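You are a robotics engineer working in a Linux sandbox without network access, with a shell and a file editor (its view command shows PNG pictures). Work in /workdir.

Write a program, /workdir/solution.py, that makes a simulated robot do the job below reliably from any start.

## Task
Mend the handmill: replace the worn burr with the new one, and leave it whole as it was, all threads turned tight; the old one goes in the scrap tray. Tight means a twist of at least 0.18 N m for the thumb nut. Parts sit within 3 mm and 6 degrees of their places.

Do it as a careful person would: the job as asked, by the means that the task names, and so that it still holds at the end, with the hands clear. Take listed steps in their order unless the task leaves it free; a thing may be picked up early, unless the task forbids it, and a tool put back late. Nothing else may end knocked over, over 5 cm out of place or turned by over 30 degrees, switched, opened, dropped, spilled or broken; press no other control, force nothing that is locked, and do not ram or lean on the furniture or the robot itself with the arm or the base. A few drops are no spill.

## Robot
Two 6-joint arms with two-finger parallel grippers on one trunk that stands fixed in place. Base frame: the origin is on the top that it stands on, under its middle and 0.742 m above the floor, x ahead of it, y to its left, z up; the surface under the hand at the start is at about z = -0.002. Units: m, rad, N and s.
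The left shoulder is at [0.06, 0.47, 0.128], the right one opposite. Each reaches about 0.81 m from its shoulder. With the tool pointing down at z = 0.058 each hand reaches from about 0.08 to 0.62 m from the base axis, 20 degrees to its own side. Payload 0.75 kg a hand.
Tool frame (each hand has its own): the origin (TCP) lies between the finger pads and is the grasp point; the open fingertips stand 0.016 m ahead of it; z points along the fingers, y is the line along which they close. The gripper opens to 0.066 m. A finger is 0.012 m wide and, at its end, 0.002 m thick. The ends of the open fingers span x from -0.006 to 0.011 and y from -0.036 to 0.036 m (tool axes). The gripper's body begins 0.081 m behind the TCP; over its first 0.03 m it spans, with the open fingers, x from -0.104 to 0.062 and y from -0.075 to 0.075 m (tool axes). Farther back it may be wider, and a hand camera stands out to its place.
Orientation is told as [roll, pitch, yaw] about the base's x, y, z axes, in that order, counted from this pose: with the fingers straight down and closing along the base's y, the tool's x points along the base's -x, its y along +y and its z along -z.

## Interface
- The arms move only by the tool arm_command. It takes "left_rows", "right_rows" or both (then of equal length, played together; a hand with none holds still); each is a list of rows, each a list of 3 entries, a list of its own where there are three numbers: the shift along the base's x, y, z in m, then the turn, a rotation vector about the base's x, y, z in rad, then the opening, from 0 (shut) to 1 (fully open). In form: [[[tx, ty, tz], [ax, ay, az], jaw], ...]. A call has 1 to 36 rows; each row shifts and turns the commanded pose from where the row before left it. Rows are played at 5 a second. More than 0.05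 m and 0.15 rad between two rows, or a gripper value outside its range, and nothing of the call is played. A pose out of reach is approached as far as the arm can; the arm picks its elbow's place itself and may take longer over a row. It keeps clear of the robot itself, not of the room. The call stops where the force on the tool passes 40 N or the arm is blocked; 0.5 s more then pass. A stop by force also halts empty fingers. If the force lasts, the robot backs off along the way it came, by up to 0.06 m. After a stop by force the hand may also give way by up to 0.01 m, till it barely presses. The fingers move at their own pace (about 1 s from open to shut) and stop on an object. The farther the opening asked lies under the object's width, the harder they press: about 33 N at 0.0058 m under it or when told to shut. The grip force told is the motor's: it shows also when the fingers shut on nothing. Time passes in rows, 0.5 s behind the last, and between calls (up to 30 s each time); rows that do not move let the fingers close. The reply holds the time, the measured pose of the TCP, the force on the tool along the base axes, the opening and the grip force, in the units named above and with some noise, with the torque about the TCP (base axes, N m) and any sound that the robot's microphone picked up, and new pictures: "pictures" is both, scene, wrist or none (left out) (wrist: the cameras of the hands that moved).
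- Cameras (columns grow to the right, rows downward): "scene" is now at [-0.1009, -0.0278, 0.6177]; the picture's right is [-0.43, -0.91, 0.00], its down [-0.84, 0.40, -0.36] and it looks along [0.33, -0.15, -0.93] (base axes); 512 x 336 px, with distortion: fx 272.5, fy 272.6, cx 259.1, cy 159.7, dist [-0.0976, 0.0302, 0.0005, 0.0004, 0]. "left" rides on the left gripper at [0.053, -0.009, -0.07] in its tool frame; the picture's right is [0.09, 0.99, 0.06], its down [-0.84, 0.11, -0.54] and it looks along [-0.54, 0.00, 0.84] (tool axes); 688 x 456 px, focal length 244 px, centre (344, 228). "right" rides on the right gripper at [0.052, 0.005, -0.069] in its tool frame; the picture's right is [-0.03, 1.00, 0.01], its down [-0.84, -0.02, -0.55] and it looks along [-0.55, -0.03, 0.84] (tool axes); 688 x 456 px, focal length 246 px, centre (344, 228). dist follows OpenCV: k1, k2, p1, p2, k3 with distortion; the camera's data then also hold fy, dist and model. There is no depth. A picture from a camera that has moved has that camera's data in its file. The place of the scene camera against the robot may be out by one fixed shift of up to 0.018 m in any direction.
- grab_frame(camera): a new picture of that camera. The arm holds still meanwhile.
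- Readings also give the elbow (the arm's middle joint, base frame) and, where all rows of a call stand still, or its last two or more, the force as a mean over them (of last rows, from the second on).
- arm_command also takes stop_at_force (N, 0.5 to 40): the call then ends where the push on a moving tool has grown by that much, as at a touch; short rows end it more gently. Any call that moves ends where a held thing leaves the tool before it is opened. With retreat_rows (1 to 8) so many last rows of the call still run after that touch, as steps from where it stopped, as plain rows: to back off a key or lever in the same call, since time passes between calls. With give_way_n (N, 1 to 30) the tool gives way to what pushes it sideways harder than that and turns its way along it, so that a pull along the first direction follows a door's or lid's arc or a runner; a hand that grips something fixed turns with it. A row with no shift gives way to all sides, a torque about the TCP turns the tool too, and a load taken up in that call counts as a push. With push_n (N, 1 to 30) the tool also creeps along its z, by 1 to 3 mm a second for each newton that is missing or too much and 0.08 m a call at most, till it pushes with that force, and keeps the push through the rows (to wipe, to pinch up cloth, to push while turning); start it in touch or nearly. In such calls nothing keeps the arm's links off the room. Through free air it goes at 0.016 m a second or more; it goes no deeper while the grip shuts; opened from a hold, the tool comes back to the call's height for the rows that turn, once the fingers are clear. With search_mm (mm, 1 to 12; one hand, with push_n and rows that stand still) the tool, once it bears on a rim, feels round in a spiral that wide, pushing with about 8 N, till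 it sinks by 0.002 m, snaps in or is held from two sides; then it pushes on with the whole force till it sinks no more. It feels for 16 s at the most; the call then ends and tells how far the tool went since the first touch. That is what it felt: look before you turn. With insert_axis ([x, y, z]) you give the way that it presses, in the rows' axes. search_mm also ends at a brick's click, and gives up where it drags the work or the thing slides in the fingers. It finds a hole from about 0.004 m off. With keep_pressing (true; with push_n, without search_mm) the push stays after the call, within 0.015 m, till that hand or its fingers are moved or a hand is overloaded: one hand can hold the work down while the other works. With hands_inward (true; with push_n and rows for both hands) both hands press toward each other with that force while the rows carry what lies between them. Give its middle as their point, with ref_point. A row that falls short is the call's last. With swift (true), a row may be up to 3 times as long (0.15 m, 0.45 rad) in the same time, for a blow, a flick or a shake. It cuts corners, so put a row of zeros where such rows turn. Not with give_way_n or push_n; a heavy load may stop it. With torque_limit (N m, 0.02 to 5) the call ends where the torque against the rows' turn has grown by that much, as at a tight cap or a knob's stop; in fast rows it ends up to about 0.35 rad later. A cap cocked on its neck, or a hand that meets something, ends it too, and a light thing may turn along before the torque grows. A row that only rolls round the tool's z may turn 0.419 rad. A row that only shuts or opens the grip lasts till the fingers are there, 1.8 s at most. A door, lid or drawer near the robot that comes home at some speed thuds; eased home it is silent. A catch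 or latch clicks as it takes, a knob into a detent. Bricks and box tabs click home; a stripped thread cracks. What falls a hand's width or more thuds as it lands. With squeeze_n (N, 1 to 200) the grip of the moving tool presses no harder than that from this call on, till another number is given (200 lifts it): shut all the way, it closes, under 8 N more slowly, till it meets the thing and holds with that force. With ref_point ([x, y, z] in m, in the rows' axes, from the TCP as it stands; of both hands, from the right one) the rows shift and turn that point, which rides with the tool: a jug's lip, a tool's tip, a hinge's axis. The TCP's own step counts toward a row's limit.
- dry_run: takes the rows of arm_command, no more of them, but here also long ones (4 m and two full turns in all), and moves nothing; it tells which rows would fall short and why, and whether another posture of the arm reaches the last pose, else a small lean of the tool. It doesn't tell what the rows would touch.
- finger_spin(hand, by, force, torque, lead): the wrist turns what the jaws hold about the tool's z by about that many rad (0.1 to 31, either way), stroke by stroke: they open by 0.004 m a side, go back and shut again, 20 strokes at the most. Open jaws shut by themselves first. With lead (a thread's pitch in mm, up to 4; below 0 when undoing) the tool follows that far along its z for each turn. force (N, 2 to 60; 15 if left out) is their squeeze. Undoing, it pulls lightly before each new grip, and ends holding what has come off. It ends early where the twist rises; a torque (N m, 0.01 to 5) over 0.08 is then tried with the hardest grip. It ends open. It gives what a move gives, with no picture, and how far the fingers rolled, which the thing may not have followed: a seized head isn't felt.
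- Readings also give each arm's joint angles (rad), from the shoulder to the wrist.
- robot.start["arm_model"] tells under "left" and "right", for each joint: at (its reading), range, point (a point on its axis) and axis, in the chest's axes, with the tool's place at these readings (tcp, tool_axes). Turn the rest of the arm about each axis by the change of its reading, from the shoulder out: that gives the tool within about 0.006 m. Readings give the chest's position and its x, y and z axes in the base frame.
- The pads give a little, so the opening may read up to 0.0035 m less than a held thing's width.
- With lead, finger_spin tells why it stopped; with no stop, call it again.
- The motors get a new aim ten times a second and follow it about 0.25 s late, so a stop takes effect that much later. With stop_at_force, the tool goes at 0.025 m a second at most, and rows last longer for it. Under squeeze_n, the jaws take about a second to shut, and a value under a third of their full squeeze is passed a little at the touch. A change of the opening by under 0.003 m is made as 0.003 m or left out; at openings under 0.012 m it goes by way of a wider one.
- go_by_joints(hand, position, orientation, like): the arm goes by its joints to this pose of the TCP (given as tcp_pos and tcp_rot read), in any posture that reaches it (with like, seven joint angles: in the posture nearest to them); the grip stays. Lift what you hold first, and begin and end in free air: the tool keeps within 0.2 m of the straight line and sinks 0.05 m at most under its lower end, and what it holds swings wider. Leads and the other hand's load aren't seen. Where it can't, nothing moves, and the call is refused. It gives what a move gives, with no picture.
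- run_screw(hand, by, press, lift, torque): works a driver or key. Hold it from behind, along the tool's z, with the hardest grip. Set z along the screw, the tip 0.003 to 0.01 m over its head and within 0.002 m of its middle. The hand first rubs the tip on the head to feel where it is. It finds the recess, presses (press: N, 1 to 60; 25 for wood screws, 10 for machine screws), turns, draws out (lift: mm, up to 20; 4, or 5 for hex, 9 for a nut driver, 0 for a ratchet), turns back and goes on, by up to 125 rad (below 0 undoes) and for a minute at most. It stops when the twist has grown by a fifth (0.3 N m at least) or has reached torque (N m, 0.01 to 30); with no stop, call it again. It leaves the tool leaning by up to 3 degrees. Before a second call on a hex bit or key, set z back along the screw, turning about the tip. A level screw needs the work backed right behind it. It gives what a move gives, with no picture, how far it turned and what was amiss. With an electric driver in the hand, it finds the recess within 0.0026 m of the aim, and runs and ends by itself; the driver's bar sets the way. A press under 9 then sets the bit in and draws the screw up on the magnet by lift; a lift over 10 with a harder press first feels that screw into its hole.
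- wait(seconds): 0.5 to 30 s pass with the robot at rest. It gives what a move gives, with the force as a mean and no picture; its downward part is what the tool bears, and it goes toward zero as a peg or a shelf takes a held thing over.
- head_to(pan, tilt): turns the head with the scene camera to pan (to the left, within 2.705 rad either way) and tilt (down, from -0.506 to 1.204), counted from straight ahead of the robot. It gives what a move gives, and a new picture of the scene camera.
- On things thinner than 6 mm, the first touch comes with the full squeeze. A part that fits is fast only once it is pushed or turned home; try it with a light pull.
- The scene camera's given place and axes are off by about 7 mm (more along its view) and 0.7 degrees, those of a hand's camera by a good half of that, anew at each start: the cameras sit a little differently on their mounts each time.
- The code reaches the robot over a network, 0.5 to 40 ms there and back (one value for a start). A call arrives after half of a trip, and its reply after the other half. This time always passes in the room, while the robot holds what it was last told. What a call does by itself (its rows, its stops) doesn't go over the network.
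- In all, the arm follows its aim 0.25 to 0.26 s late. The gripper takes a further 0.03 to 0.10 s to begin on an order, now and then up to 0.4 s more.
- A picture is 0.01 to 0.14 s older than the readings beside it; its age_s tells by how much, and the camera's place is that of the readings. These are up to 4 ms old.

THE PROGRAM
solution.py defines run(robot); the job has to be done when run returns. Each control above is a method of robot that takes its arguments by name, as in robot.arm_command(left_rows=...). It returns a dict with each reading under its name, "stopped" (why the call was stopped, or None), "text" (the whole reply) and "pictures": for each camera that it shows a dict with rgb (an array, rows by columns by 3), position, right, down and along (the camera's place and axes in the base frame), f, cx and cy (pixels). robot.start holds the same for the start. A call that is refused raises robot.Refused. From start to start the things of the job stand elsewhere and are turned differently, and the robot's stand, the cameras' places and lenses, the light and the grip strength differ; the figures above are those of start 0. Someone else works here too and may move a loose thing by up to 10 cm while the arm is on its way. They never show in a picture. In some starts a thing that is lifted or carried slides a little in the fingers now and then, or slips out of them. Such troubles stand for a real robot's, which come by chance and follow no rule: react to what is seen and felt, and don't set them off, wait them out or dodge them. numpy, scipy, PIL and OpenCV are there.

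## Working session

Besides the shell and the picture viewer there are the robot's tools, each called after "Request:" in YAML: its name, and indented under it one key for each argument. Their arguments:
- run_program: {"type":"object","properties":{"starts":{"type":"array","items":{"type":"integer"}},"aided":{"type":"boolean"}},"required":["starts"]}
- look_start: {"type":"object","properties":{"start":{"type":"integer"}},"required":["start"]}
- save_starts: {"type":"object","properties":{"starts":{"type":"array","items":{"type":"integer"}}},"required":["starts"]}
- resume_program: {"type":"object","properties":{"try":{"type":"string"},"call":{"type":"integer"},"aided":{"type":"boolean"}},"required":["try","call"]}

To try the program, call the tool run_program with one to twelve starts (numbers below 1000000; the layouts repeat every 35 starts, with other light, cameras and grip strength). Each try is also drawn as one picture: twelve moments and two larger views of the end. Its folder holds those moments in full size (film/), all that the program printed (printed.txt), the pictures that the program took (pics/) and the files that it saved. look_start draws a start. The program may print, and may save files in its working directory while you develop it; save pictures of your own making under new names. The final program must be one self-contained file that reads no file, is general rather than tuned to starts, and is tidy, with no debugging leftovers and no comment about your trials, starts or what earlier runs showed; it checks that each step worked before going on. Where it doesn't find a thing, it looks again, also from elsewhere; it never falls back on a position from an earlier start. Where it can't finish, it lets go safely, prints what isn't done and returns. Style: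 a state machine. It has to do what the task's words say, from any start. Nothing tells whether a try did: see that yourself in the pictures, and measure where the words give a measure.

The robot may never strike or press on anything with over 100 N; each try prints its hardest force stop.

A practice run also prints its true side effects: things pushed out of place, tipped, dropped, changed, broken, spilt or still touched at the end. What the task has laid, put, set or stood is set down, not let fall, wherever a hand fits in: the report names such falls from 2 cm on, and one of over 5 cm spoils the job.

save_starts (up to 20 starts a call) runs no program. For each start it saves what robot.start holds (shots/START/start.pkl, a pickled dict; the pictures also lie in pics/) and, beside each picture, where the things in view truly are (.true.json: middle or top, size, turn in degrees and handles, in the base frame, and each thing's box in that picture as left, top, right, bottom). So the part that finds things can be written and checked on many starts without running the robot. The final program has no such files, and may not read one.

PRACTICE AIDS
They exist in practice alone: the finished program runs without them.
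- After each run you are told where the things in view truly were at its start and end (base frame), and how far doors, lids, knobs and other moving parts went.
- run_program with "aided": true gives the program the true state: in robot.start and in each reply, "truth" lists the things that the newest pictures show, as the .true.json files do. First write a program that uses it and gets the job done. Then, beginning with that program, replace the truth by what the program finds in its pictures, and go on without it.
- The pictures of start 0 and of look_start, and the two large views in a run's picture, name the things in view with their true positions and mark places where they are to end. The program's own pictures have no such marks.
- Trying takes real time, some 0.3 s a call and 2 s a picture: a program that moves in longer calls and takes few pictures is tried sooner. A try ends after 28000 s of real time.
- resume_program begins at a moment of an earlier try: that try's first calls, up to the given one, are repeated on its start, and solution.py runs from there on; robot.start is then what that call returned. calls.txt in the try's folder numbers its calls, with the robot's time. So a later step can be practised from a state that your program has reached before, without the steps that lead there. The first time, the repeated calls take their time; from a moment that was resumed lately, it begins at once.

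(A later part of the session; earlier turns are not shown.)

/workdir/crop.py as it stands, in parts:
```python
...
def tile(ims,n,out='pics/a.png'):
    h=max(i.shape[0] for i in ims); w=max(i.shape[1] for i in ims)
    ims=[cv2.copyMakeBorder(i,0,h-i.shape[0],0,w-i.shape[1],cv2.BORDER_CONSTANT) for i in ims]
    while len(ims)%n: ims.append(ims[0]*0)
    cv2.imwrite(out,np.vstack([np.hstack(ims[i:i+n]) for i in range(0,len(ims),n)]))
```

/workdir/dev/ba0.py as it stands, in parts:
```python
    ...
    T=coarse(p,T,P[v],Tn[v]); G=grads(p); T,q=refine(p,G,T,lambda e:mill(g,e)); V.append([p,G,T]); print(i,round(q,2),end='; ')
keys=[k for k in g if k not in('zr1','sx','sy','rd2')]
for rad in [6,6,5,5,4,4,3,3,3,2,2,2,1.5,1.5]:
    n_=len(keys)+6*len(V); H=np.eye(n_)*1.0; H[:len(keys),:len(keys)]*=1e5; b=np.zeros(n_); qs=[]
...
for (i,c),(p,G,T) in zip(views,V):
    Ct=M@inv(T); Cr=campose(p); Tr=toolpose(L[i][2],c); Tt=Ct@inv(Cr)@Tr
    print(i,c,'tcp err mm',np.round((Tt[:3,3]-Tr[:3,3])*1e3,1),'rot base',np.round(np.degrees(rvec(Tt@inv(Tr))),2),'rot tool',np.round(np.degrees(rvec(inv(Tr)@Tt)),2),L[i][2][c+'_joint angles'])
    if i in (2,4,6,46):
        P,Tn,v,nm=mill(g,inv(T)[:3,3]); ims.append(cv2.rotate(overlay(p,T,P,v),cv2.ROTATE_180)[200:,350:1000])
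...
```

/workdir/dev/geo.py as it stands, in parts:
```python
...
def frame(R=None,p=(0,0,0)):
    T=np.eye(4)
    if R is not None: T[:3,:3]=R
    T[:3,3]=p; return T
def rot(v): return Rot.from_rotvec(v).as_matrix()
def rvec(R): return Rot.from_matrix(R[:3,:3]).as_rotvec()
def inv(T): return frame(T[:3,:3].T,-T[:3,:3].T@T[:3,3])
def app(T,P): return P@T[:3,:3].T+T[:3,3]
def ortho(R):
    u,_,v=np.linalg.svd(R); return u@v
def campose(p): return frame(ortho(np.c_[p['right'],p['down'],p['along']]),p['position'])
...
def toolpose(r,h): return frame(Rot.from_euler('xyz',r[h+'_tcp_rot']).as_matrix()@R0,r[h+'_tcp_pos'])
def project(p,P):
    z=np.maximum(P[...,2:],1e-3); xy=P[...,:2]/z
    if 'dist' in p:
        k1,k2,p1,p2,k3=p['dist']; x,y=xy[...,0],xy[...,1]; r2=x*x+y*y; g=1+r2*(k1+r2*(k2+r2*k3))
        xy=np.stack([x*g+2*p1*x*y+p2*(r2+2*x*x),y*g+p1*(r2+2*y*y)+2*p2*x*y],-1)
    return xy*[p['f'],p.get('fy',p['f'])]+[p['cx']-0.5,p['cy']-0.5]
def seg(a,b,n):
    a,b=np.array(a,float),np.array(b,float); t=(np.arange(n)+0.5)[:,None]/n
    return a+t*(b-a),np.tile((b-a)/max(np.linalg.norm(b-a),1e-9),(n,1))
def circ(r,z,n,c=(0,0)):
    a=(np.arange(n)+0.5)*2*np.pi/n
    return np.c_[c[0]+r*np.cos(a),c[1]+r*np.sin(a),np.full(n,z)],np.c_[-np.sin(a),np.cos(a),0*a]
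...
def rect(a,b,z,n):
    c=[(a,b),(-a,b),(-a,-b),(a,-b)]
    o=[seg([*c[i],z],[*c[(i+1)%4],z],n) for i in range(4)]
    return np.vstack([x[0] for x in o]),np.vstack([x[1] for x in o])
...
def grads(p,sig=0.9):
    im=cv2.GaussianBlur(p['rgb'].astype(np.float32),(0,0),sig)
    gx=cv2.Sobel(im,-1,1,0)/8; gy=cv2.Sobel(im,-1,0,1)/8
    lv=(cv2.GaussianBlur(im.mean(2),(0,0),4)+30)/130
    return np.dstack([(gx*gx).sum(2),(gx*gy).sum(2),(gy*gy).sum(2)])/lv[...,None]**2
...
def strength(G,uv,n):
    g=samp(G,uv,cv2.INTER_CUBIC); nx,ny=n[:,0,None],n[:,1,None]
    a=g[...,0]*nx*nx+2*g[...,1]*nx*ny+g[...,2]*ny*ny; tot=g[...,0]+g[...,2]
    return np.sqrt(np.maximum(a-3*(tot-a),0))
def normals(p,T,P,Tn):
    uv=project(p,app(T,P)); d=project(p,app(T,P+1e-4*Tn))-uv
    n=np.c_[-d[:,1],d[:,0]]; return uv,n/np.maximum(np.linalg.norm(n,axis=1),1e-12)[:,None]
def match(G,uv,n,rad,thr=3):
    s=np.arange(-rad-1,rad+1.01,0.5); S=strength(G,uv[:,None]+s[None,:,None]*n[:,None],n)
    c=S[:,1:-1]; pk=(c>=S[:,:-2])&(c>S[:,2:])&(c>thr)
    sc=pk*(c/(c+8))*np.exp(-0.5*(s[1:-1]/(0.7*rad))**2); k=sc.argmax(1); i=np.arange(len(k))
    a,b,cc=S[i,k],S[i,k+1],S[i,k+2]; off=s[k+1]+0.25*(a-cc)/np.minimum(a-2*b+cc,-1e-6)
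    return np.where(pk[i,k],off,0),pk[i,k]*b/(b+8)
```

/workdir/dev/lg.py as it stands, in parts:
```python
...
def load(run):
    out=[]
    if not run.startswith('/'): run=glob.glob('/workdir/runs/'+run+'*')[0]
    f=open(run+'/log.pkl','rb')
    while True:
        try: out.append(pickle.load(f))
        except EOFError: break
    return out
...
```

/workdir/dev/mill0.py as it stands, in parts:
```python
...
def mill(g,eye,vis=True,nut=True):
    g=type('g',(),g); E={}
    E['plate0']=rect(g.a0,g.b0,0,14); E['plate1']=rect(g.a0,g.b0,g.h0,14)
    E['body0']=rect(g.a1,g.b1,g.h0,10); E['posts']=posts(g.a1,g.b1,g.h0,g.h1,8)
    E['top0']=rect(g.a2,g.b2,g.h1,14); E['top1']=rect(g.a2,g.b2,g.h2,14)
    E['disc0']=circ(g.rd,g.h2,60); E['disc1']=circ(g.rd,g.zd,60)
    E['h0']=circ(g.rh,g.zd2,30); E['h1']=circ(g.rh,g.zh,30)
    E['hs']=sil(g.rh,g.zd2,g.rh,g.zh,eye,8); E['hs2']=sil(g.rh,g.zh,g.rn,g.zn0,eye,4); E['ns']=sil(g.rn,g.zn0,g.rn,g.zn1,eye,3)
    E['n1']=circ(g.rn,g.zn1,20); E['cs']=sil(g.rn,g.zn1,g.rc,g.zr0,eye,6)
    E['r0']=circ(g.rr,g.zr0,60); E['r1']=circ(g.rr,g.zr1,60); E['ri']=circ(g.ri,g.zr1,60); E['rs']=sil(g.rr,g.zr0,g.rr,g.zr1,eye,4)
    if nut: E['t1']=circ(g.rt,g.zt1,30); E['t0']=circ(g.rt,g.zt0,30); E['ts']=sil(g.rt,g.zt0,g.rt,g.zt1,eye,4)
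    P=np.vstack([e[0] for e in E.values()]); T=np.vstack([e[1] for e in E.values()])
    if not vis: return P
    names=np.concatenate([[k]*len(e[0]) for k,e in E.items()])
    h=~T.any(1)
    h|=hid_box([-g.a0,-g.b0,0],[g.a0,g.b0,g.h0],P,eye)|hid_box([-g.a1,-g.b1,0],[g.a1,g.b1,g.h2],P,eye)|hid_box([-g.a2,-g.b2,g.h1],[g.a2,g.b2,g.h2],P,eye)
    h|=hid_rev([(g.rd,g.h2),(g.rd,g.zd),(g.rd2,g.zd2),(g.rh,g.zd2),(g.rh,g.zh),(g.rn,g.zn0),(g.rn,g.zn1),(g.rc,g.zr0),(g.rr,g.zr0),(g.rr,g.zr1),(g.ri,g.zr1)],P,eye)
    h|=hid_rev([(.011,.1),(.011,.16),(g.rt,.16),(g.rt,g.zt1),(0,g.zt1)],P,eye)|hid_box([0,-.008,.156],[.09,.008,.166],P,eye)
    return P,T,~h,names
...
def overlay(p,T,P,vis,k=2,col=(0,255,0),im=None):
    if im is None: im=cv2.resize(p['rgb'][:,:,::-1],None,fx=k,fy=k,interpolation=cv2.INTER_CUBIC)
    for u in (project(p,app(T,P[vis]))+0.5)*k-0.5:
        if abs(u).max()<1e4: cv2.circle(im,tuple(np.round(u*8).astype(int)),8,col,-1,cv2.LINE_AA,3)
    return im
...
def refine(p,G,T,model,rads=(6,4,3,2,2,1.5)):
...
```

View /workdir/pics/a.png

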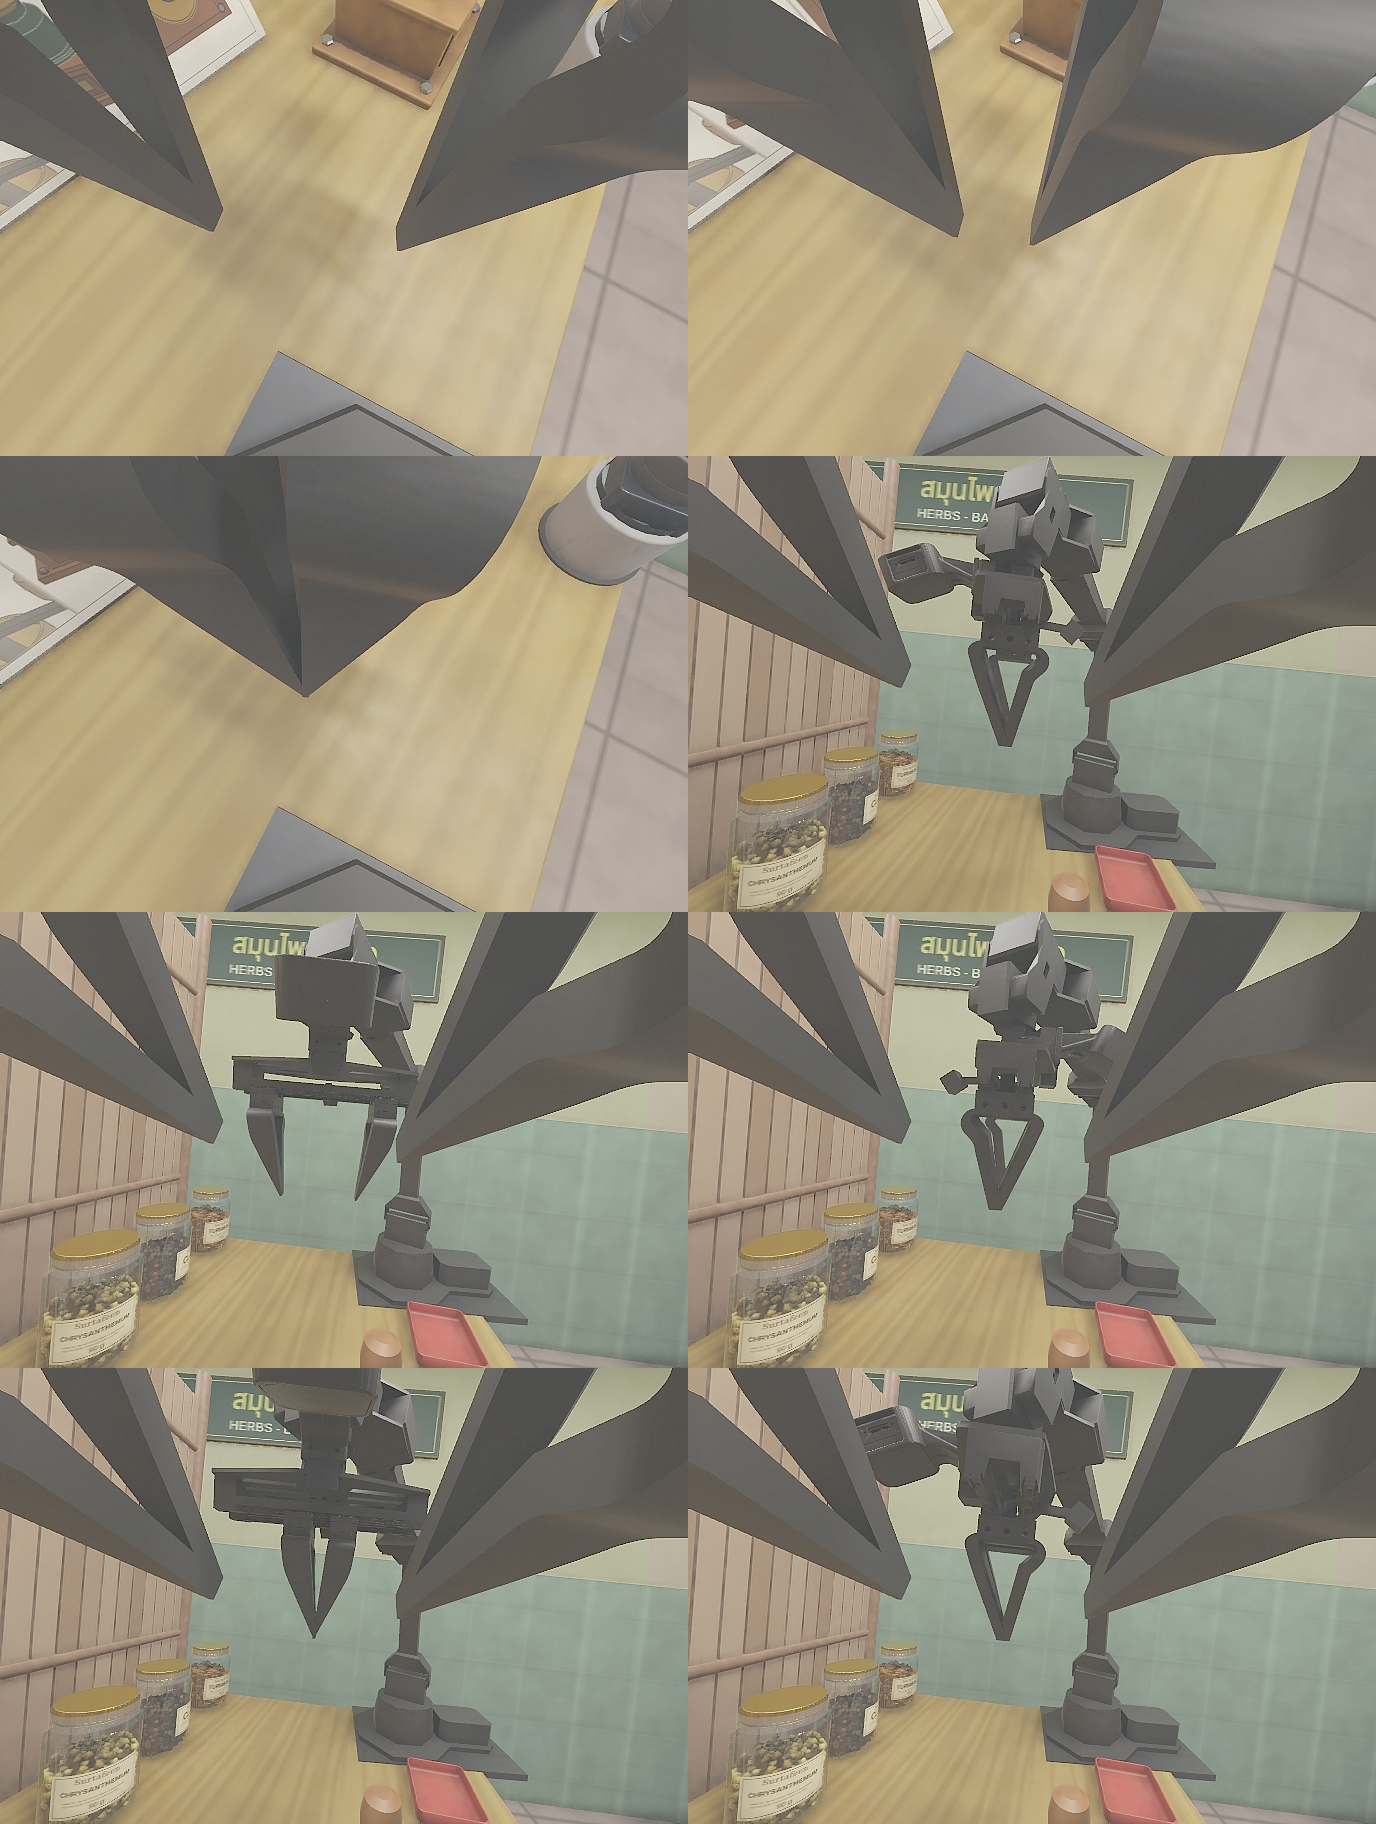

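```bash
cd /workdir/dev; cat > fing0.py <<'EOF'
import sys; sys.path.insert(0,'/workdir')
from mill0 import *; from lg import *; from crop import tile
F0=dict(xa=-0.003,xb=0.008,ya=0.0,yc=0.002,za=0.016,zb=0.016,ax=-0.3,ay=0.07,cx=0.3,cy=0.28)
def fing(g,gap):
    g=type('g',(),g); o=[]
    for s in (1,-1):
        A=np.array([g.xa,s*(gap/2+g.ya),g.za]); B=np.array([g.xb,s*(gap/2+g.ya),g.zb]); C=np.array([g.xb,s*(gap/2+g.yc),g.zb])
        dA=np.array([g.ax,s*g.ay,-1]); dC=np.array([g.cx,s*g.cy,-1])
        o+=[seg(A+.002*dA,A+.05*dA,30),seg(A+.15*(B-A),A+.85*(B-A),8),seg(C+.002*dC,C+.04*dC,30)]
    return np.vstack([x[0] for x in o]),np.vstack([x[1] for x in o])
def fcoarse(p,T,gap,g):
    P,Tn=fing(g,gap); G=grads(p,1.5); best=(-1,)
    uv0,n=normals(p,T,P,Tn)
    r=np.arange(-8,8.1,0.7)*1e-3; sh=np.stack(np.meshgrid(r,r,np.arange(-10,10.1,1.5)*1e-3),-1).reshape(-1,3)
    S=strength(G,project(p,app(T,P)[:,None]+sh[None]),n); S=(S/(S+10)).mean(0)
    return frame(None,sh[S.argmax()])@T
if __name__=='__main__':
    V=[]; g=dict(F0)
    L=load('005'); 
    ps=[(pic(L[i],'left'),L[i][2]['left_finger_gap']) for i in (3,4,5,6)]
    T0=inv(campose(ps[0][0]))@toolpose(L[3][2],'left')
    V.append([[(p,grads(p),gp) for p,gp in ps],T0,fcoarse(ps[0][0],T0,0.066,g)])
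    keys=list(g)
    def ba(rads):
      for rad in rads:
        n_=len(keys)+6*len(V); H=np.eye(n_)*1e-3; H[:6,:6]+=np.eye(6)*1e4; b=np.zeros(n_); qs=[]
        for j,(ims,T0,T) in enumerate(V):
            o=len(keys)+6*j; D=T@inv(T0); pr=np.array([1/0.007**2]*3+[1/0.004**2]*3)*0.5
            H[o:o+6,o:o+6]+=np.diag(pr); b[o:o+6]-=pr*np.r_[rvec(D),D[:3,3]]
            for p,G,gap in ims:
                P,Tn=fing(g,gap); uv,n=normals(p,T,P,Tn); off,w=match(G,uv,n,rad); Pc=app(T,P); J=np.zeros((len(P),n_))
                for a,k in enumerate(keys): J[:,a]=((project(p,app(T,fing({**g,k:g[k]+1e-5},gap)[0]))-uv)*n).sum(1)/1e-5
                for a,e in enumerate(np.eye(6)): J[:,o+a]=((project(p,Pc+1e-5*(np.cross(e[:3],Pc)+e[3:]))-uv)*n).sum(1)/1e-5
                W=w/(1+(off/(0.6*rad))**2)**2; H+=J.T@(J*W[:,None]); b+=J.T@(W*off); qs.append(((abs(off)<0.5)&(w>0)).mean())
        x=np.linalg.solve(H,b)
        for a,k in enumerate(keys): g[k]+=x[a]
        for j in range(len(V)):
            d=x[len(keys)+6*j:][:6]; V[j][2]=frame(rot(d[:3]),d[3:])@V[j][2]
      print(np.round(qs,2)); print({k:round(float(v),4) for k,v in g.items()})
    ba([15,12,10,8,6,5,4,3,2,2,1.5])
    for s in range(35):
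        d=pickle.load(open(f'../shots/{s}/start.pkl','rb'))
        for h in ('left','right'):
            p=d['pictures'][h]; T0=inv(campose(p))@toolpose(d,h); V.append([[(p,grads(p),0.066)],T0,fcoarse(p,T0,0.066,g)])
    ba([4,3,3,2,2,2,1.5,1.5])
    E=np.array([np.r_[np.degrees(rvec(T@inv(T0))),(inv(T)-inv(T0))[:3,3]*1e3] for _,T0,T in V]); print(E[:5]); print(E.mean(0),E.std(0),abs(E).max(0))
    C=np.array([np.r_[inv(T0)[:3,3],inv(T0)[:3,2],inv(T0)[0,0],ims[0][0]['f']] for ims,T0,T in V]); print(C.min(0),C.max(0))
    ims=[overlay(V[j][0][k][0],V[j][2],fing(g,V[j][0][k][2])[0],slice(None))[300:800,300:1100] for j,k in [(0,0),(0,3),(8,0),(11,0)]]
    tile(ims,2,'/workdir/pics/a.png')
EOF
python3 fing0.py
```

```text
[1.   0.97 0.98 1.  ]
{'xa': 0.0002, 'xb': 0.0101, 'ya': -0.0, 'yc': 0.0019, 'za': 0.0064, 'zb': 0.0065, 'ax': -0.3565, 'ay': 0.1009, 'cx': 0.2036, 'cy': 0.4464}
[0.99 0.99 0.99 0.99 0.95 0.92 0.87 0.96 0.97 0.95 0.9  0.96 0.96 0.99 0.93 0.97 0.93 0.98 0.91 0.93 0.94 0.99 0.93 0.93 0.94 0.98 0.93 0.95 0.91 0.97 0.96 0.96 0.88
 0.68 0.94 0.68 0.96 0.98 0.93 0.91 0.88 0.93 0.9  0.98 0.91 0.99 0.9  0.97 0.8  0.99 0.93 0.93 0.74 0.75 0.94 0.9  0.96 0.99 0.95 0.95 0.97 0.96 0.93 0.97 0.96 0.96
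 0.9  0.93 0.93 1.   0.96 0.92 0.96 0.94]
{'xa': -0.001, 'xb': 0.0087, 'ya': -0.0, 'yc': 0.002, 'za': 0.0154, 'zb': 0.0153, 'ax': -0.3585, 'ay': 0.0984, 'cx': 0.2048, 'cy': 0.432}
[[-0.3384  0.1687 -0.3676 -1.6824 -3.3911  8.4287]
 [-0.2087  0.1682 -0.4434 -1.7218 -3.388   8.4745]
 [-0.0851 -0.0378 -0.122  -0.9952  5.0566  0.9952]
 [-0.4495 -0.1874  0.3818 -0.3     0.1476  8.0684]
 [ 0.1267  0.0281 -0.0855 -0.5911 -1.2828 -3.6044]]
[ 0.0019  0.0333 -0.0319  0.      0.0488 -0.    ] [0.2257 0.3786 0.3258 3.3771 2.514  3.6942] [0.6869 1.2303 1.18   8.0243 7.6297 8.4745]
[  0.0435  -0.0093  -0.0731  -0.6403  -0.1044   0.7674  -0.1707 198.7   ] [  0.0572   0.0093  -0.0639  -0.5047   0.1003   0.8599   0.1699 250.2   ]
```

View /workdir/pics/a.png

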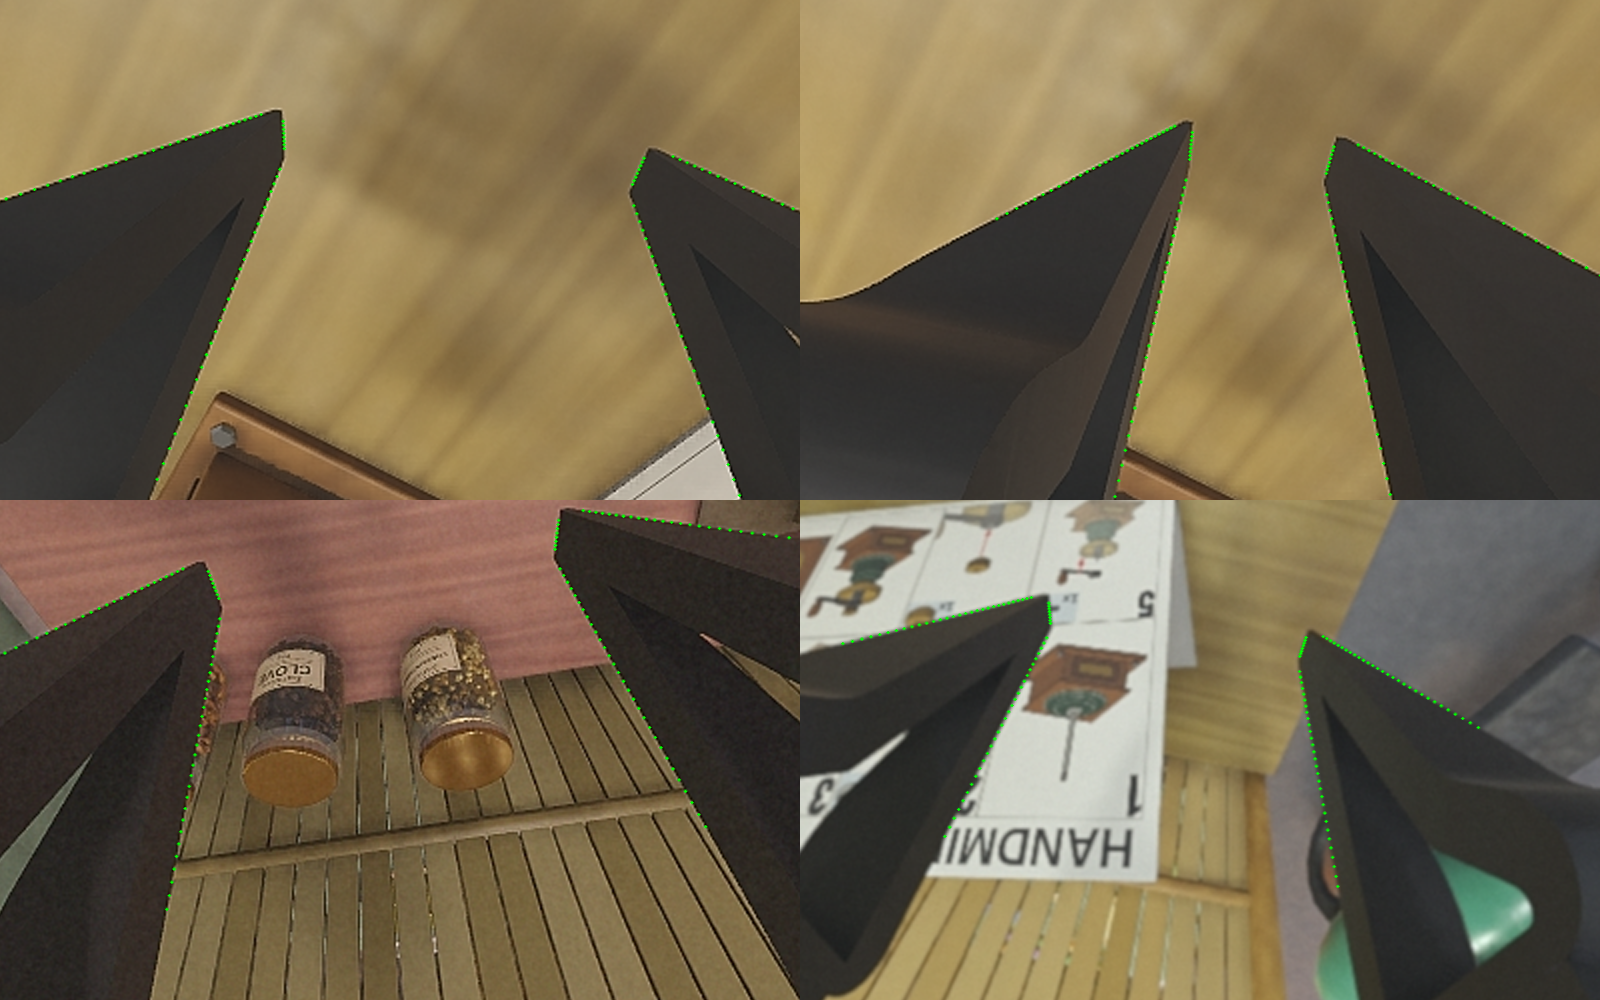

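```bash
cd /workdir/dev; cat > kin.py <<'EOF'
from geo import *
class Kin:
    def __init__(s,start,h):
        m=start['arm_model'][h]; s.use=[0,1,3,4,5,6]
        C=frame(ortho(np.array(start['chest axes']).T),start['chest position'])
        s.at=np.array(m['at'])[s.use]; s.pt=app(C,np.array(m['point'])[s.use]); ax=np.array(m['axis'])[s.use]@C[:3,:3].T
        s.ax=ax/np.linalg.norm(ax,axis=1)[:,None]; s.T=C@frame(ortho(np.array(m['tool_axes']).T),m['tcp']); s.rng=np.array(m['range'])[s.use]
    def fk(s,q):
        T=np.eye(4); A=[];P=[]
        for a,p,d in zip(s.ax,s.pt,q-s.at):
            A.append(T[:3,:3]@a); P.append(app(T,p)); R=rot(a*d); T=T@frame(R,p-R@p)
        T=T@s.T; A=np.array(A); P=np.array(P)
        return T,np.vstack([A.T,np.cross(A,T[:3,3]-P).T]),P
    def ik(s,T,q):
        for _ in range(20):
            F,J,_=s.fk(q); e=np.r_[rvec(T@inv(F)),T[:3,3]-F[:3,3]]
            q=q+np.linalg.solve(J.T@J+1e-6*np.eye(6),J.T@e)
        return q
EOF
python3 -c "
from kin import *; from lg import *
L=load('004'); st=L[0][2]
K={h:Kin(st,h) for h in ('left','right')}; C={h:toolpose(st,h) for h in K}
for i,(n,kw,r) in enumerate(L):
    for h in K:
        if h+'_rows' in kw:
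            for d,w,j in kw[h+'_rows']: C[h]=frame(rot(w)@C[h][:3,:3],C[h][:3,3]+d)
            q=np.array(r[h+'_joint angles'])[K[h].use]; F,J,_=K[h].fk(q); T=toolpose(r,h)
            qm=K[h].ik(T,q); qc=K[h].ik(C[h],q); tau=J.T@np.r_[r[h+'_moment'],r[h+'_ft_force']]
            if i<24 or i>33: print(i,h[0],np.round((T-F)[:3,3]*1e3,1),'q',np.round(qm*1e3).astype(int),'c-m',np.round((qc-qm)*1e3,1),'tau',np.round(tau,2))
"
```

```text
1 l [0.  0.2 0.4] q [ 872 -379 1536    8 1989 -314] c-m [ 9.2  4.7 -5.6 -8.7 -3.8 -5.3] tau [ 0.    0.1   1.3  -0.    0.73  0.05]
2 l [-0.5  0.1  0.3] q [1244  194 1229    4 1734   -9] c-m [  7.4   9.  -27.4  -3.9   4.4   9.7] tau [ 0.04  0.45  1.66  0.06  1.15 -0.04]
3 l [ 0.6 -0.1  0.3] q [1248  -84 1755   -2 1186   -5] c-m [  3.9 -10.2  -5.1   1.1   0.3   6.2] tau [ 0.05 -0.32 -1.84 -0.02 -1.09 -0.  ]
4 l [ 0.3 -0.1 -0.3] q [1252 -268 2149  -10  676    9] c-m [ 0.2 -7.  -0.2  7.7 -7.8 -5.9] tau [-0.46  0.08 -1.25 -0.22 -0.74 -0.05]
5 l [0.2 0.1 0.2] q [1252 -384 2502    3  132   -5] c-m [  1.4  -0.3  -3.2 -23.3  -4.5  27.1] tau [ 0.03  0.06 -1.07  0.03 -0.46  0.03]
6 l [ 0.  -0.6  0.9] q [1258 -340 2695   20 -315  -19] c-m [-4.3 11.9 -2.8 -8.5 -6.   9.4] tau [ 0.5  -0.86 -0.9  -0.12 -0.36 -0.04]
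7 l [0.1 0.  0.8] q [1255 -355 2195   -5  704    3] c-m [ -2.5  12.1 -23.4   2.5   9.2   0.2] tau [-0.24  0.19  1.38 -0.07  0.73  0.  ]
8 l [ 0.2  0.  -0.1] q [1554 -173 2065 -536  870 1018] c-m [ -2.3   7.9 -23.1   9.4   3.8  -4.7] tau [-0.36  0.22  1.1   0.1   0.57 -0.01]
9 l [ 0.1 -0.1 -0.8] q [  963   -89  1916   442  1019 -1012] c-m [  4.9   6.  -27.1 -15.6   7.4  13. ] tau [ 0.39  0.21  1.31 -0.11  0.73  0.03]
10 l [-0.2 -0.2  0.1] q [ 1013   206  1325   213  1569 -1272] c-m [ 16.1   0.9 -19.4 -22.5  -0.2   5. ] tau [ 0.3   0.42  1.59 -0.    1.01  0.01]
11 l [0.7 0.1 0.2] q [1379  176 1335  -87 1578  870] c-m [ -5.1   4.3 -22.1  11.    6.2  -0.5] tau [-0.46  0.57  1.88 -0.13  1.11 -0.05]
12 l [-0.3  0.  -0. ] q [1258  239 1288   -2 1620   13] c-m [ -6.    8.1 -26.7   1.9  13.5 -11.9] tau [ 0.07  0.59  1.94 -0.01  1.18  0.02]
13 l [ 0.1 -0.3  0.5] q [1257  222 1220    0 1728    8] c-m [ -5.1 -19.8 -18.6  -0.3  10.4  -7.2] tau [-0.1   1.37  0.74 -0.06 -0.21  0.04]
14 l [0.6 0.3 0.3] q [1253  222 1217    0 1731    5] c-m [ -6.4 -17.2 -18.8  -0.2   8.   -8.4] tau [ 0.42  0.78  0.63  0.19 -0.    0.04]
15 l [ 0.2 -0.   0.5] q [1248  221 1218    0 1730   -3] c-m [ -5.2 -13.2 -23.7   0.1  10.9  -5.2] tau [ 0.13  0.71  0.13  0.05 -0.28  0.08]
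16 l [-0.1 -0.   0.6] q [1243  222 1213    0 1732   -8] c-m [ -5.3 -12.  -22.4   0.2   9.4  -5.3] tau [-0.07  0.97  0.76 -0.02  0.    0.06]
17 l [ 0.3  0.1 -0.6] q [1238  222 1210    0 1733  -13] c-m [ -4.9  -9.9 -22.6   0.3   9.5  -4.8] tau [-0.08  0.68  0.86 -0.05  0.25  0.06]
18 l [ 0.5 -0.3 -0.2] q [1235  220 1209    0 1731  -16] c-m [ -6.2  -5.2 -24.8   0.3  13.   -6.2] tau [ 0.05  0.78  1.37 -0.02  0.6   0.06]
19 l [-0.1 -0.  -0.5] q [1234  220 1208    0 1732  -17] c-m [ -0.8  -7.6 -20.4   0.3  11.   -0.8] tau [-0.16  0.58  0.62 -0.1   0.13  0.02]
20 l [-0.1  0.2  0.3] q [1234  220 1208    0 1732  -17] c-m [  3.7 -10.2 -16.8   0.3  10.    3.7] tau [ 0.33  0.55  0.26  0.12 -0.11 -0.04]
21 l [-0.1  0.2  0.5] q [1239  220 1207    0 1732  -12] c-m [  3.4 -12.9 -12.3   0.2   8.2   3.4] tau [-0.19  0.71 -0.37 -0.11 -0.7  -0.05]
22 l [0.6 0.2 0.5] q [1241  221 1206    0 1733   -9] c-m [  5.6 -16.1  -7.8   0.2   6.9   5.6] tau [ 0.24 -0.21 -1.54  0.1  -1.1  -0.04]
23 l [ 0.6  0.1 -0.3] q [1246  219 1206    0 1734   -4] c-m [  5.2 -16.7  -4.3   0.1   5.    5.2] tau [-0.35 -0.14 -1.58 -0.22 -1.15 -0.06]
34 l [0.5 0.3 0.2] q [1247  196 1220    0 1733   -4] c-m [  5.1   8.1 -27.5   0.   12.5   5.1] tau [ 0.    0.58  1.85 -0.02  1.11 -0.03]
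35 l [ 0.6  0.2 -0.1] q [1246  196 1212    0 1739   -4] c-m [  5.2   8.9 -28.3   0.   14.5   5.2] tau [-0.04  0.52  1.76 -0.07  1.09 -0.05]
36 l [-0.1 -0.   0.4] q [1248  199 1203    0 1747   -3] c-m [  3.4   7.8 -27.9   0.   13.1   3.4] tau [-0.12  0.84  1.8  -0.09  0.92 -0.09]
37 l [-0. -0.  0.] q [1248  201 1193    0 1753   -3] c-m [  3.6   6.8 -27.2   0.   15.4   3.6] tau [-0.35  0.55  1.96 -0.2   1.24 -0.07]
38 l [ 0.2 -0.5  0.1] q [1248  204 1184    0 1763   -3] c-m [  3.7   6.1 -27.2   0.   12.2   3.7] tau [ 0.33  0.78  1.72  0.14  0.89 -0.05]
39 l [ 0.1 -0.2 -0.4] q [1248  203 1184    0 1761   -3] c-m [  3.7   4.7 -18.2   0.    6.5   3.7] tau [-0.28  0.2   1.02 -0.2   0.77 -0.03]
40 l [ 0.  -0.  -0.5] q [1248  203 1186    0 1754   -3] c-m [  3.7   3.8 -10.4   0.    6.6   3.7] tau [-0.12 -0.17 -0.01 -0.08  0.13 -0.06]
41 l [ 0.1 -0.  -0.3] q [1248  203 1192    0 1746   -3] c-m [ 3.9  2.3 -7.9 -0.   7.7  3.9] tau [-0.   -0.31 -0.65 -0.05 -0.3  -0.05]
42 l [ 0.1 -0.1 -0.5] q [1248  203 1201    0 1738   -3] c-m [ 3.7  0.5 -8.1  0.   7.6  3.7] tau [-0.02 -0.46 -0.67 -0.04 -0.21 -0.03]
43 l [ 0.2 -0.4 -0.1] q [1248  203 1207    0 1732   -3] c-m [ 3.8 -0.6 -5.6  0.   6.2  3.8] tau [-0.04 -0.26 -1.06 -0.05 -0.67 -0.02]
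44 l [0.2 0.2 0. ] q [ 712 -477 1610    6 2010 -488] c-m [-3.5 -5.5  1.5 -5.9  3.4 -5. ] tau [-0.16  0.22 -0.44 -0.17 -0.41  0.09]
45 r [-0.3  0.   0.2] q [1271  -16 1529   19 1328  -21] c-m [ 12.3   7.5  -3.  -14.5  -2.8   3.8] tau [ 0.1  -0.62 -0.74  0.06 -0.18  0.03]
46 r [ 0.3  0.  -0.1] q [  937    45  1762   575  1052 -1182] c-m [  4.2   4.3  -1.6  -8.3 -16.3   1.5] tau [ 0.18 -1.01 -0.97  0.29 -0.11  0.01]
47 r [-0.1  0.2  0.1] q [  717   281  1723   961  1265 -1849] c-m [  1.8  -2.6 -12.1   4.2 -16.5  -8. ] tau [ 0.82 -0.11  1.25 -0.36  0.88  0.03]
48 r [-0.2  0.2  0.1] q [ 1002   304  1176   302  1575 -1182] c-m [ 13.5   0.9 -19.9 -25.3  -8.8  11. ] tau [ 0.24  0.43  1.94 -0.11  1.43 -0.04]
49 r [0.1 0.6 0.1] q [1480   95 1447 -185 1383  684] c-m [  1.2   4.9 -31.9  -5.3  10.9   8.7] tau [-0.17  0.79  1.18  0.09  0.45 -0.01]
50 r [-0.3 -0.2 -0.7] q [1636  -43 1964 -679  850 1193] c-m [  5.5  -2.8  -8.9 -12.6   2.   13.2] tau [ 0.55  0.14 -1.45 -0.16 -0.93 -0.03]
51 r [0.2 0.3 0.3] q [1285  -23 1558   12 1317  -21] c-m [ -0.9  14.  -32.2  -7.4   8.1   3. ] tau [0.09 0.73 1.97 0.03 1.06 0.03]
52 r [ 0.3 -0.3 -0.3] q [1377 -396 1921  -13 1321   74] c-m [ 11.8   1.3   1.5 -13.7  -4.8  16.7] tau [-0.14 -0.09 -1.17 -0.14 -0.77 -0.05]
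53 r [-0.  -0.3 -0.2] q [1370 -243 2191    9 1183   71] c-m [ 8.4 24.5 -7.8 -8.8 -5.1  6.8] tau [-0.06 -0.45 -0.59 -0.07 -0.05 -0.03]
54 r [ 0.1  0.1 -0.2] q [1366  -43 2224    8  952   68] c-m [  4.7  24.8 -13.6  -7.8  -1.7   2.2] tau [-0.01 -0.41 -0.55  0.06 -0.09  0.05]
55 r [-0.   0.2  0.5] q [1436 -484 2776 -262  270  369] c-m [ 15.   19.6  -4.3 -79.4 -15.2  86.1] tau [-0.2  -0.04 -0.7  -0.06 -0.25  0.  ]
```

```bash
cd /workdir/dev; cat >> geo.py <<'EOF'
def slab(a,b,z0,z1,rho,eye,n):
    """outline of a slab with rounded edges; tangent is zero where the edge is no outline"""
    o=[]
    for ux,uy in ((1,0),(0,1),(-1,0),(0,-1)):
        u=np.array([ux,uy,0.]); t=np.array([-uy,ux,0.]); hu=abs(ux)*a+abs(uy)*b; ht=abs(uy)*a+abs(ux)*b-0.003
        for sg,z in ((1,z1),(-1,z0)):
            c=u*(hu-rho)+[0,0,z-sg*rho]; v=eye-c; m=np.cross(t,v); m/=np.linalg.norm(m); m*=np.sign(m@(u+[0,0,sg]))
            P,T=seg(c+rho*m-ht*t,c+rho*m+ht*t,n); o.append((P,T*((v@u>0)!=(sg*v[2]>0))))
    return np.vstack([x[0] for x in o]),np.vstack([x[1] for x in o])
EOF
python3 - <<'EOF'
s=open('mill0.py').read()
import re
s=re.sub(r"G0=dict\(.*\)\n","G0=dict(a0=.0775,b0=.070,h00=0.,h0=.008,a1=.0544,b1=.0544,a2=.0595,b2=.0595,h1=.056,h2=.061,rd=.0475,zd=.0652,rd2=.045,zd2=.068,rh=.0355,zh=.103,rn=.0225,zn0=.115,zn1=.1227,rni=.0196,zni=.1227,rr=.0465,zr0=.140,zr1=.154,ri=.0435,zri=.141,rt=.0147,zt0=.1814,zt1=.1914,sx=.06,sy=.06)\n",s)
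s=s.replace("E['plate0']=rect(g.a0,g.b0,0,14); E['plate1']=rect(g.a0,g.b0,g.h0,14)","E['plate']=slab(g.a0,g.b0,g.h00,g.h0,.002,eye,14)")
s=s.replace("E['body0']=rect(g.a1,g.b1,g.h0,10); ","").replace("E['top0']=rect(g.a2,g.b2,g.h1,14); E['top1']=rect(g.a2,g.b2,g.h2,14)","E['top']=slab(g.a2,g.b2,g.h1,g.h2,.0015,eye,14)")
s=s.replace("g.rc","g.rr").replace("E['n1']=circ(g.rn,g.zn1,20)","E['n1']=circ(g.rni,g.zni,30); E['rib']=circ(g.ri,g.zri,40)").replace("(g.rr,g.zr0),(g.rr,g.zr0)","(g.rr,g.zr0)")
open('mill0.py','w').write(s)
s=open('ba0.py').read()
s=s.replace("'zr1','sx'","'zr1','h00','sx'").replace("[6,6,5,5,4,4,3,3,3,2,2,2,1.5,1.5]","[3,3,3,2,2,2,2,2,2,1.5,1.5,1.5,1.5]")
s=s[:s.index("    Ct=M@inv")]+s[s.index("    if i in (2,4"):]+"\npickle.dump([(i,c,T) for (i,c),(p,G,T) in zip(views,V)],open('v004.pkl','wb'))\n"
open('ba0.py','w').write(s)
s=open('fing0.py').read()
s=re.sub(r"F0=dict\(.*\)\n","F0=dict(xa=-0.001,xb=0.0087,ya=0.0,yc=0.002,za=0.0154,zb=0.0153,ax=-0.3585,ay=0.0984,cx=0.2048,cy=0.432)\n",s)
s=s.replace("if __name__","""def fcal(p,T0,gap=0.066):
    T=fcoarse(p,T0,gap,F0); G=grads(p); P,Tn=fing(F0,gap)
    for rad in (4,3,2,2,1.5):
        D=T@inv(T0); pr=np.array([1/0.007**2]*3+[1/0.004**2]*3)*0.3
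        uv,n=normals(p,T,P,Tn); off,w=match(G,uv,n,rad); Pc=app(T,P)
        J=np.stack([((project(p,Pc+1e-5*(np.cross(e[:3],Pc)+e[3:]))-uv)*n).sum(1)/1e-5 for e in np.eye(6)],1)
        W=w/(1+(off/(0.6*rad))**2)**2; x=np.linalg.solve(J.T@(J*W[:,None])+np.diag(pr),J.T@(W*off)-pr*np.r_[rvec(D),D[:3,3]])
        T=frame(rot(x[:3]),x[3:])@T
    return T
if __name__""")
open('fing0.py','w').write(s)
EOF
python3 ba0.py
cat > an1.py <<'EOF'
from fing0 import *; from kin import *
L=load('004'); st=L[0][2]; g=pickle.load(open('g0.pkl','rb'))
M=frame(rot([0,0,np.radians(-94)]),[.205,.031,-.002])
V=pickle.load(open('v004.pkl','rb'))
T=[v[2] for v in V if v[0]==13][0]; C0=campose(pic(L[13],'left'))
for i in range(14,44):
    p=pic(L[i],'left'); V.append((i,'left',refine(p,grads(p),inv(campose(p))@C0@T,lambda e:mill(g,e),(3,2,2,1.5))[0]))
CT={h:fcal(pic(L[0],h),inv(campose(pic(L[0],h)))@toolpose(st,h)) for h in ('left','right')}
for i,h,T in V:
    K=Kin(st,h); r=L[i][2]; Tt=M@inv(T)@CT[h]; Tr=toolpose(r,h); q=K.ik(Tr,np.array(r[h+'_joint angles'])[K.use])
    if i<14 or i>44 or i%2: print(i,h[0],'err',np.round((Tt-Tr)[:3,3]*1e3,1),'tool',np.round((inv(Tr)@Tt)[:3,3]*1e3,1),np.round(np.degrees(rvec(inv(Tr)@Tt)),2),'dq',np.round((K.ik(Tt,q)-q)*1e3,1),np.round(q,2))
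EOF
python3 an1.py
```

```text
2 0.85; 3 0.85; 4 0.75; 5 0.68; 6 0.62; 7 0.78; 8 0.69; 9 0.74; 10 0.8; 11 0.83; 12 0.84; 13 0.84; 45 0.68; 46 0.63; 47 0.6; 48 0.77; 49 0.75; 50 0.65; 51 0.68; [0.86 0.89 0.85 0.87 0.84 0.87 0.78 0.85 0.84 0.8  0.85 0.85 0.73 0.7  0.78 0.81 0.78 0.78 0.74]
{'a0': 0.0761, 'b0': 0.0691, 'h00': 0.0, 'h0': 0.0068, 'a1': 0.0536, 'b1': 0.0547, 'a2': 0.0595, 'b2': 0.0597, 'h1': 0.0607, 'h2': 0.0625, 'rd': 0.047, 'zd': 0.0662, 'rd2': 0.045, 'zd2': 0.0683, 'rh': 0.0352, 'zh': 0.1036, 'rn': 0.0233, 'zn0': 0.1131, 'zn1': 0.1228, 'rni': 0.0193, 'zni': 0.1235, 'rr': 0.046, 'zr0': 0.1393, 'zr1': 0.154, 'ri': 0.0429, 'zri': 0.1417, 'rt': 0.0146, 'zt0': 0.1809, 'zt1': 0.1907, 'sx': 0.06, 'sy': 0.06}
2 l err [2.7 4.9 2. ] tool [ 3.8  4.1 -1.9] [0.15 0.67 1.45] dq [-11.2  -4.   -0.9   2.1  16.6 -36.1] [ 1.24  0.19  1.23  0.    1.73 -0.01]
3 l err [ 2.3  6.  -0.1] tool [ 4.8  4.  -1.3] [0.24 0.76 1.2 ] dq [-14.8  -7.8   6.4   8.6  14.8 -38.3] [ 1.25 -0.08  1.76 -0.    1.19 -0.  ]
4 l err [ 2.4  6.3 -1.7] tool [ 5.2  4.2 -1.5] [0.3  0.82 1.22] dq [-20.1  -9.1   8.8  25.1  14.8 -57.5] [ 1.25 -0.27  2.15 -0.01  0.68  0.01]
5 l err [ 2.1  6.5 -3. ] tool [ 5.8  4.  -2.4] [0.1  0.72 1.24] dq [ -22.3  -12.2   13.4  129.8   12.8 -164.3] [ 1.25 -0.38  2.5   0.    0.13 -0.01]
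6 l err [10.4  9.8 -3.8] tool [ 6.1 13.  -3.7] [-1.81  0.72  1.41] dq [-40.5 -12.2  17.4 -13.5   6.8 -30.2] [ 1.26 -0.34  2.69  0.02 -0.32 -0.02]
7 l err [ 2.1  6.3 -1.8] tool [ 5.4  4.  -1.5] [0.18 0.64 1.21] dq [-19.4 -11.4  11.4  21.   11.4 -53.1] [ 1.26 -0.36  2.2  -0.    0.7   0.  ]
8 l err [ 3.2  6.6 -1.1] tool [ 2.7  6.8 -0.4] [-0.02  0.56  1.49] dq [-15.1 -17.   17.3  16.1  -2.  -48.9] [ 1.55 -0.17  2.07 -0.54  0.87  1.02]
9 l err [ 1.7  5.1 -0.1] tool [ 4.8  0.5 -2.5] [0.73 0.41 1.12] dq [-15.8  -1.9   0.4   4.4  22.5 -35.2] [ 0.96 -0.09  1.92  0.44  1.02 -1.01]
10 l err [2.9 4.4 1. ] tool [ 4.9 -0.8 -2.1] [0.86 0.04 1.16] dq [-13.    2.7  -6.9   4.   21.5 -32.1] [ 1.01  0.21  1.33  0.21  1.57 -1.27]
11 l err [2.5 4.9 1. ] tool [ 0.1  5.5 -0.9] [-0.19  0.53  1.42] dq [-10.6  -9.    8.4   5.3   8.2 -35.3] [ 1.38  0.18  1.33 -0.09  1.58  0.87]
12 l err [2.9 4.5 1.1] tool [ 3.4  4.2 -1.1] [0.32 0.63 1.39] dq [-12.2  -4.2   2.3   5.3  13.  -36.1] [ 1.26  0.24  1.29 -0.    1.62  0.01]
13 l err [3.  4.6 1.6] tool [ 3.5  4.3 -1.5] [0.24 0.6  1.55] dq [-12.1  -4.3   0.9   3.6  13.9 -38.6] [1.26 0.22 1.22 0.   1.73 0.01]
45 r err [ 2.1 -4.9  4. ] tool [ 2.8 -3.3 -5.1] [ 0.13  0.79 -1.52] dq [ -8.2  -3.8 -11.5  -0.6  29.2 -34. ] [ 1.27 -0.02  1.53  0.02  1.33 -0.02]
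46 r err [ 0.7 -4.8  1.8] tool [ 2.9  0.9 -4.2] [-0.94  0.84 -1.88] dq [ -8.7  -0.4 -11.2 -10.4  34.9 -29.5] [ 0.94  0.04  1.76  0.57  1.05 -1.18]
47 r err [ 0.3 -5.8  0.5] tool [ 2.7  3.2 -4.1] [-0.97  0.19 -1.9 ] dq [-10.7  -1.8  -0.7 -11.9  24.5 -34.4] [ 0.72  0.28  1.72  0.96  1.26 -1.85]
48 r err [ 2.6 -4.9  3.2] tool [ 4.3  0.9 -4.7] [-0.77  0.7  -1.74] dq [ -8.1   4.  -19.   -5.7  33.7 -33.9] [ 1.    0.3   1.18  0.3   1.57 -1.18]
49 r err [ 2.1 -4.2  5.1] tool [ 0.1 -4.4 -5.3] [ 0.31  0.29 -1.48] dq [ -5.6  -8.2  -7.3   0.5  21.5 -34.2] [ 1.48  0.1   1.45 -0.18  1.38  0.68]
50 r err [ 1.2 -2.9  4.2] tool [-1.6 -3.  -4. ] [ 0.36 -0.17 -1.53] dq [  0.5 -11.8   0.4  -0.7  13.8 -31.3] [ 1.64 -0.04  1.96 -0.68  0.85  1.19]
51 r err [ 2.3 -4.8  4. ] tool [ 2.8 -3.4 -5. ] [ 0.18  0.75 -1.5 ] dq [ -8.1  -4.3 -10.6  -1.4  28.  -33.5] [ 1.28 -0.02  1.56  0.01  1.32 -0.02]
15 l err [2.9 4.5 1.7] tool [ 3.4  4.2 -1.6] [0.23 0.75 1.31] dq [-11.8  -1.8  -3.    3.4  18.  -34. ] [ 1.25  0.22  1.22 -0.    1.73 -0.  ]
17 l err [2.7 4.6 1.8] tool [ 3.6  4.  -1.7] [0.2  0.62 1.35] dq [-11.1  -3.9  -0.3   2.9  15.2 -34.1] [ 1.24  0.22  1.21 -0.    1.73 -0.01]
19 l err [2.9 4.5 1.9] tool [ 3.4  4.1 -1.8] [0.23 0.75 1.3 ] dq [-11.7  -1.3  -4.2   3.4  18.7 -33.9] [ 1.23  0.22  1.21 -0.    1.73 -0.02]
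21 l err [3.2 4.6 1.7] tool [ 3.4  4.5 -1.6] [0.22 0.76 1.38] dq [-12.3  -1.4  -3.5   3.1  18.3 -35.8] [ 1.24  0.22  1.21 -0.    1.73 -0.01]
23 l err [2.8 4.6 1.5] tool [ 3.5  4.1 -1.4] [0.23 0.71 1.38] dq [-11.5  -2.7  -1.    3.6  16.2 -35.1] [ 1.25  0.22  1.21  0.    1.73 -0.  ]
25 l err [2.9 4.6 1.8] tool [ 3.5  4.2 -1.7] [0.21 0.68 1.41] dq [-11.8  -3.   -1.5   3.2  16.5 -35.9] [ 1.25  0.2   1.23  0.    1.73 -0.  ]
27 l err [2.7 4.8 1.6] tool [ 3.7  4.1 -1.6] [0.2  0.67 1.33] dq [-11.6  -4.1   0.5   3.   15.4 -34.3] [ 1.25  0.19  1.25  0.    1.72 -0.  ]
29 l err [2.6 4.8 1.9] tool [ 3.8  4.  -1.8] [0.23 0.69 1.34] dq [-11.8  -4.   -0.6   3.6  16.7 -34.6] [ 1.25  0.18  1.26  0.    1.72 -0.  ]
31 l err [3.  4.5 1.7] tool [ 3.3  4.3 -1.7] [0.24 0.74 1.41] dq [-12.5  -1.6  -3.5   3.8  18.1 -36.4] [ 1.25  0.18  1.25  0.    1.72 -0.  ]
33 l err [2.6 4.5 1.8] tool [ 3.4  3.9 -1.7] [0.21 0.78 1.36] dq [-11.1  -1.5  -3.7   3.2  18.9 -34.3] [ 1.25  0.19  1.23  0.    1.73 -0.  ]
35 l err [2.8 4.4 1.7] tool [ 3.3  4.1 -1.6] [0.24 0.77 1.41] dq [-11.8  -1.   -4.1   3.8  18.7 -35.8] [ 1.25  0.2   1.21  0.    1.74 -0.  ]
37 l err [2.8 4.7 1.8] tool [ 3.6  4.1 -1.8] [0.2  0.71 1.33] dq [-11.6  -2.8  -2.1   3.2  17.3 -34.2] [ 1.25  0.2   1.19  0.    1.75 -0.  ]
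39 l err [2.7 4.6 1.9] tool [ 3.5  4.  -1.8] [0.19 0.71 1.34] dq [-11.3  -2.5  -2.7   3.   17.7 -34.2] [ 1.25  0.2   1.18  0.    1.76 -0.  ]
41 l err [2.7 4.4 1.9] tool [ 3.3  4.  -1.9] [0.18 0.68 1.35] dq [-11.1  -2.2  -3.1   3.   17.3 -34. ] [ 1.25  0.2   1.19  0.    1.75 -0.  ]
43 l err [2.8 4.7 1.6] tool [ 3.6  4.1 -1.6] [0.24 0.75 1.38] dq [-11.9  -2.7  -1.6   3.8  17.4 -35.3] [ 1.25  0.2   1.21  0.    1.73 -0.  ]
```

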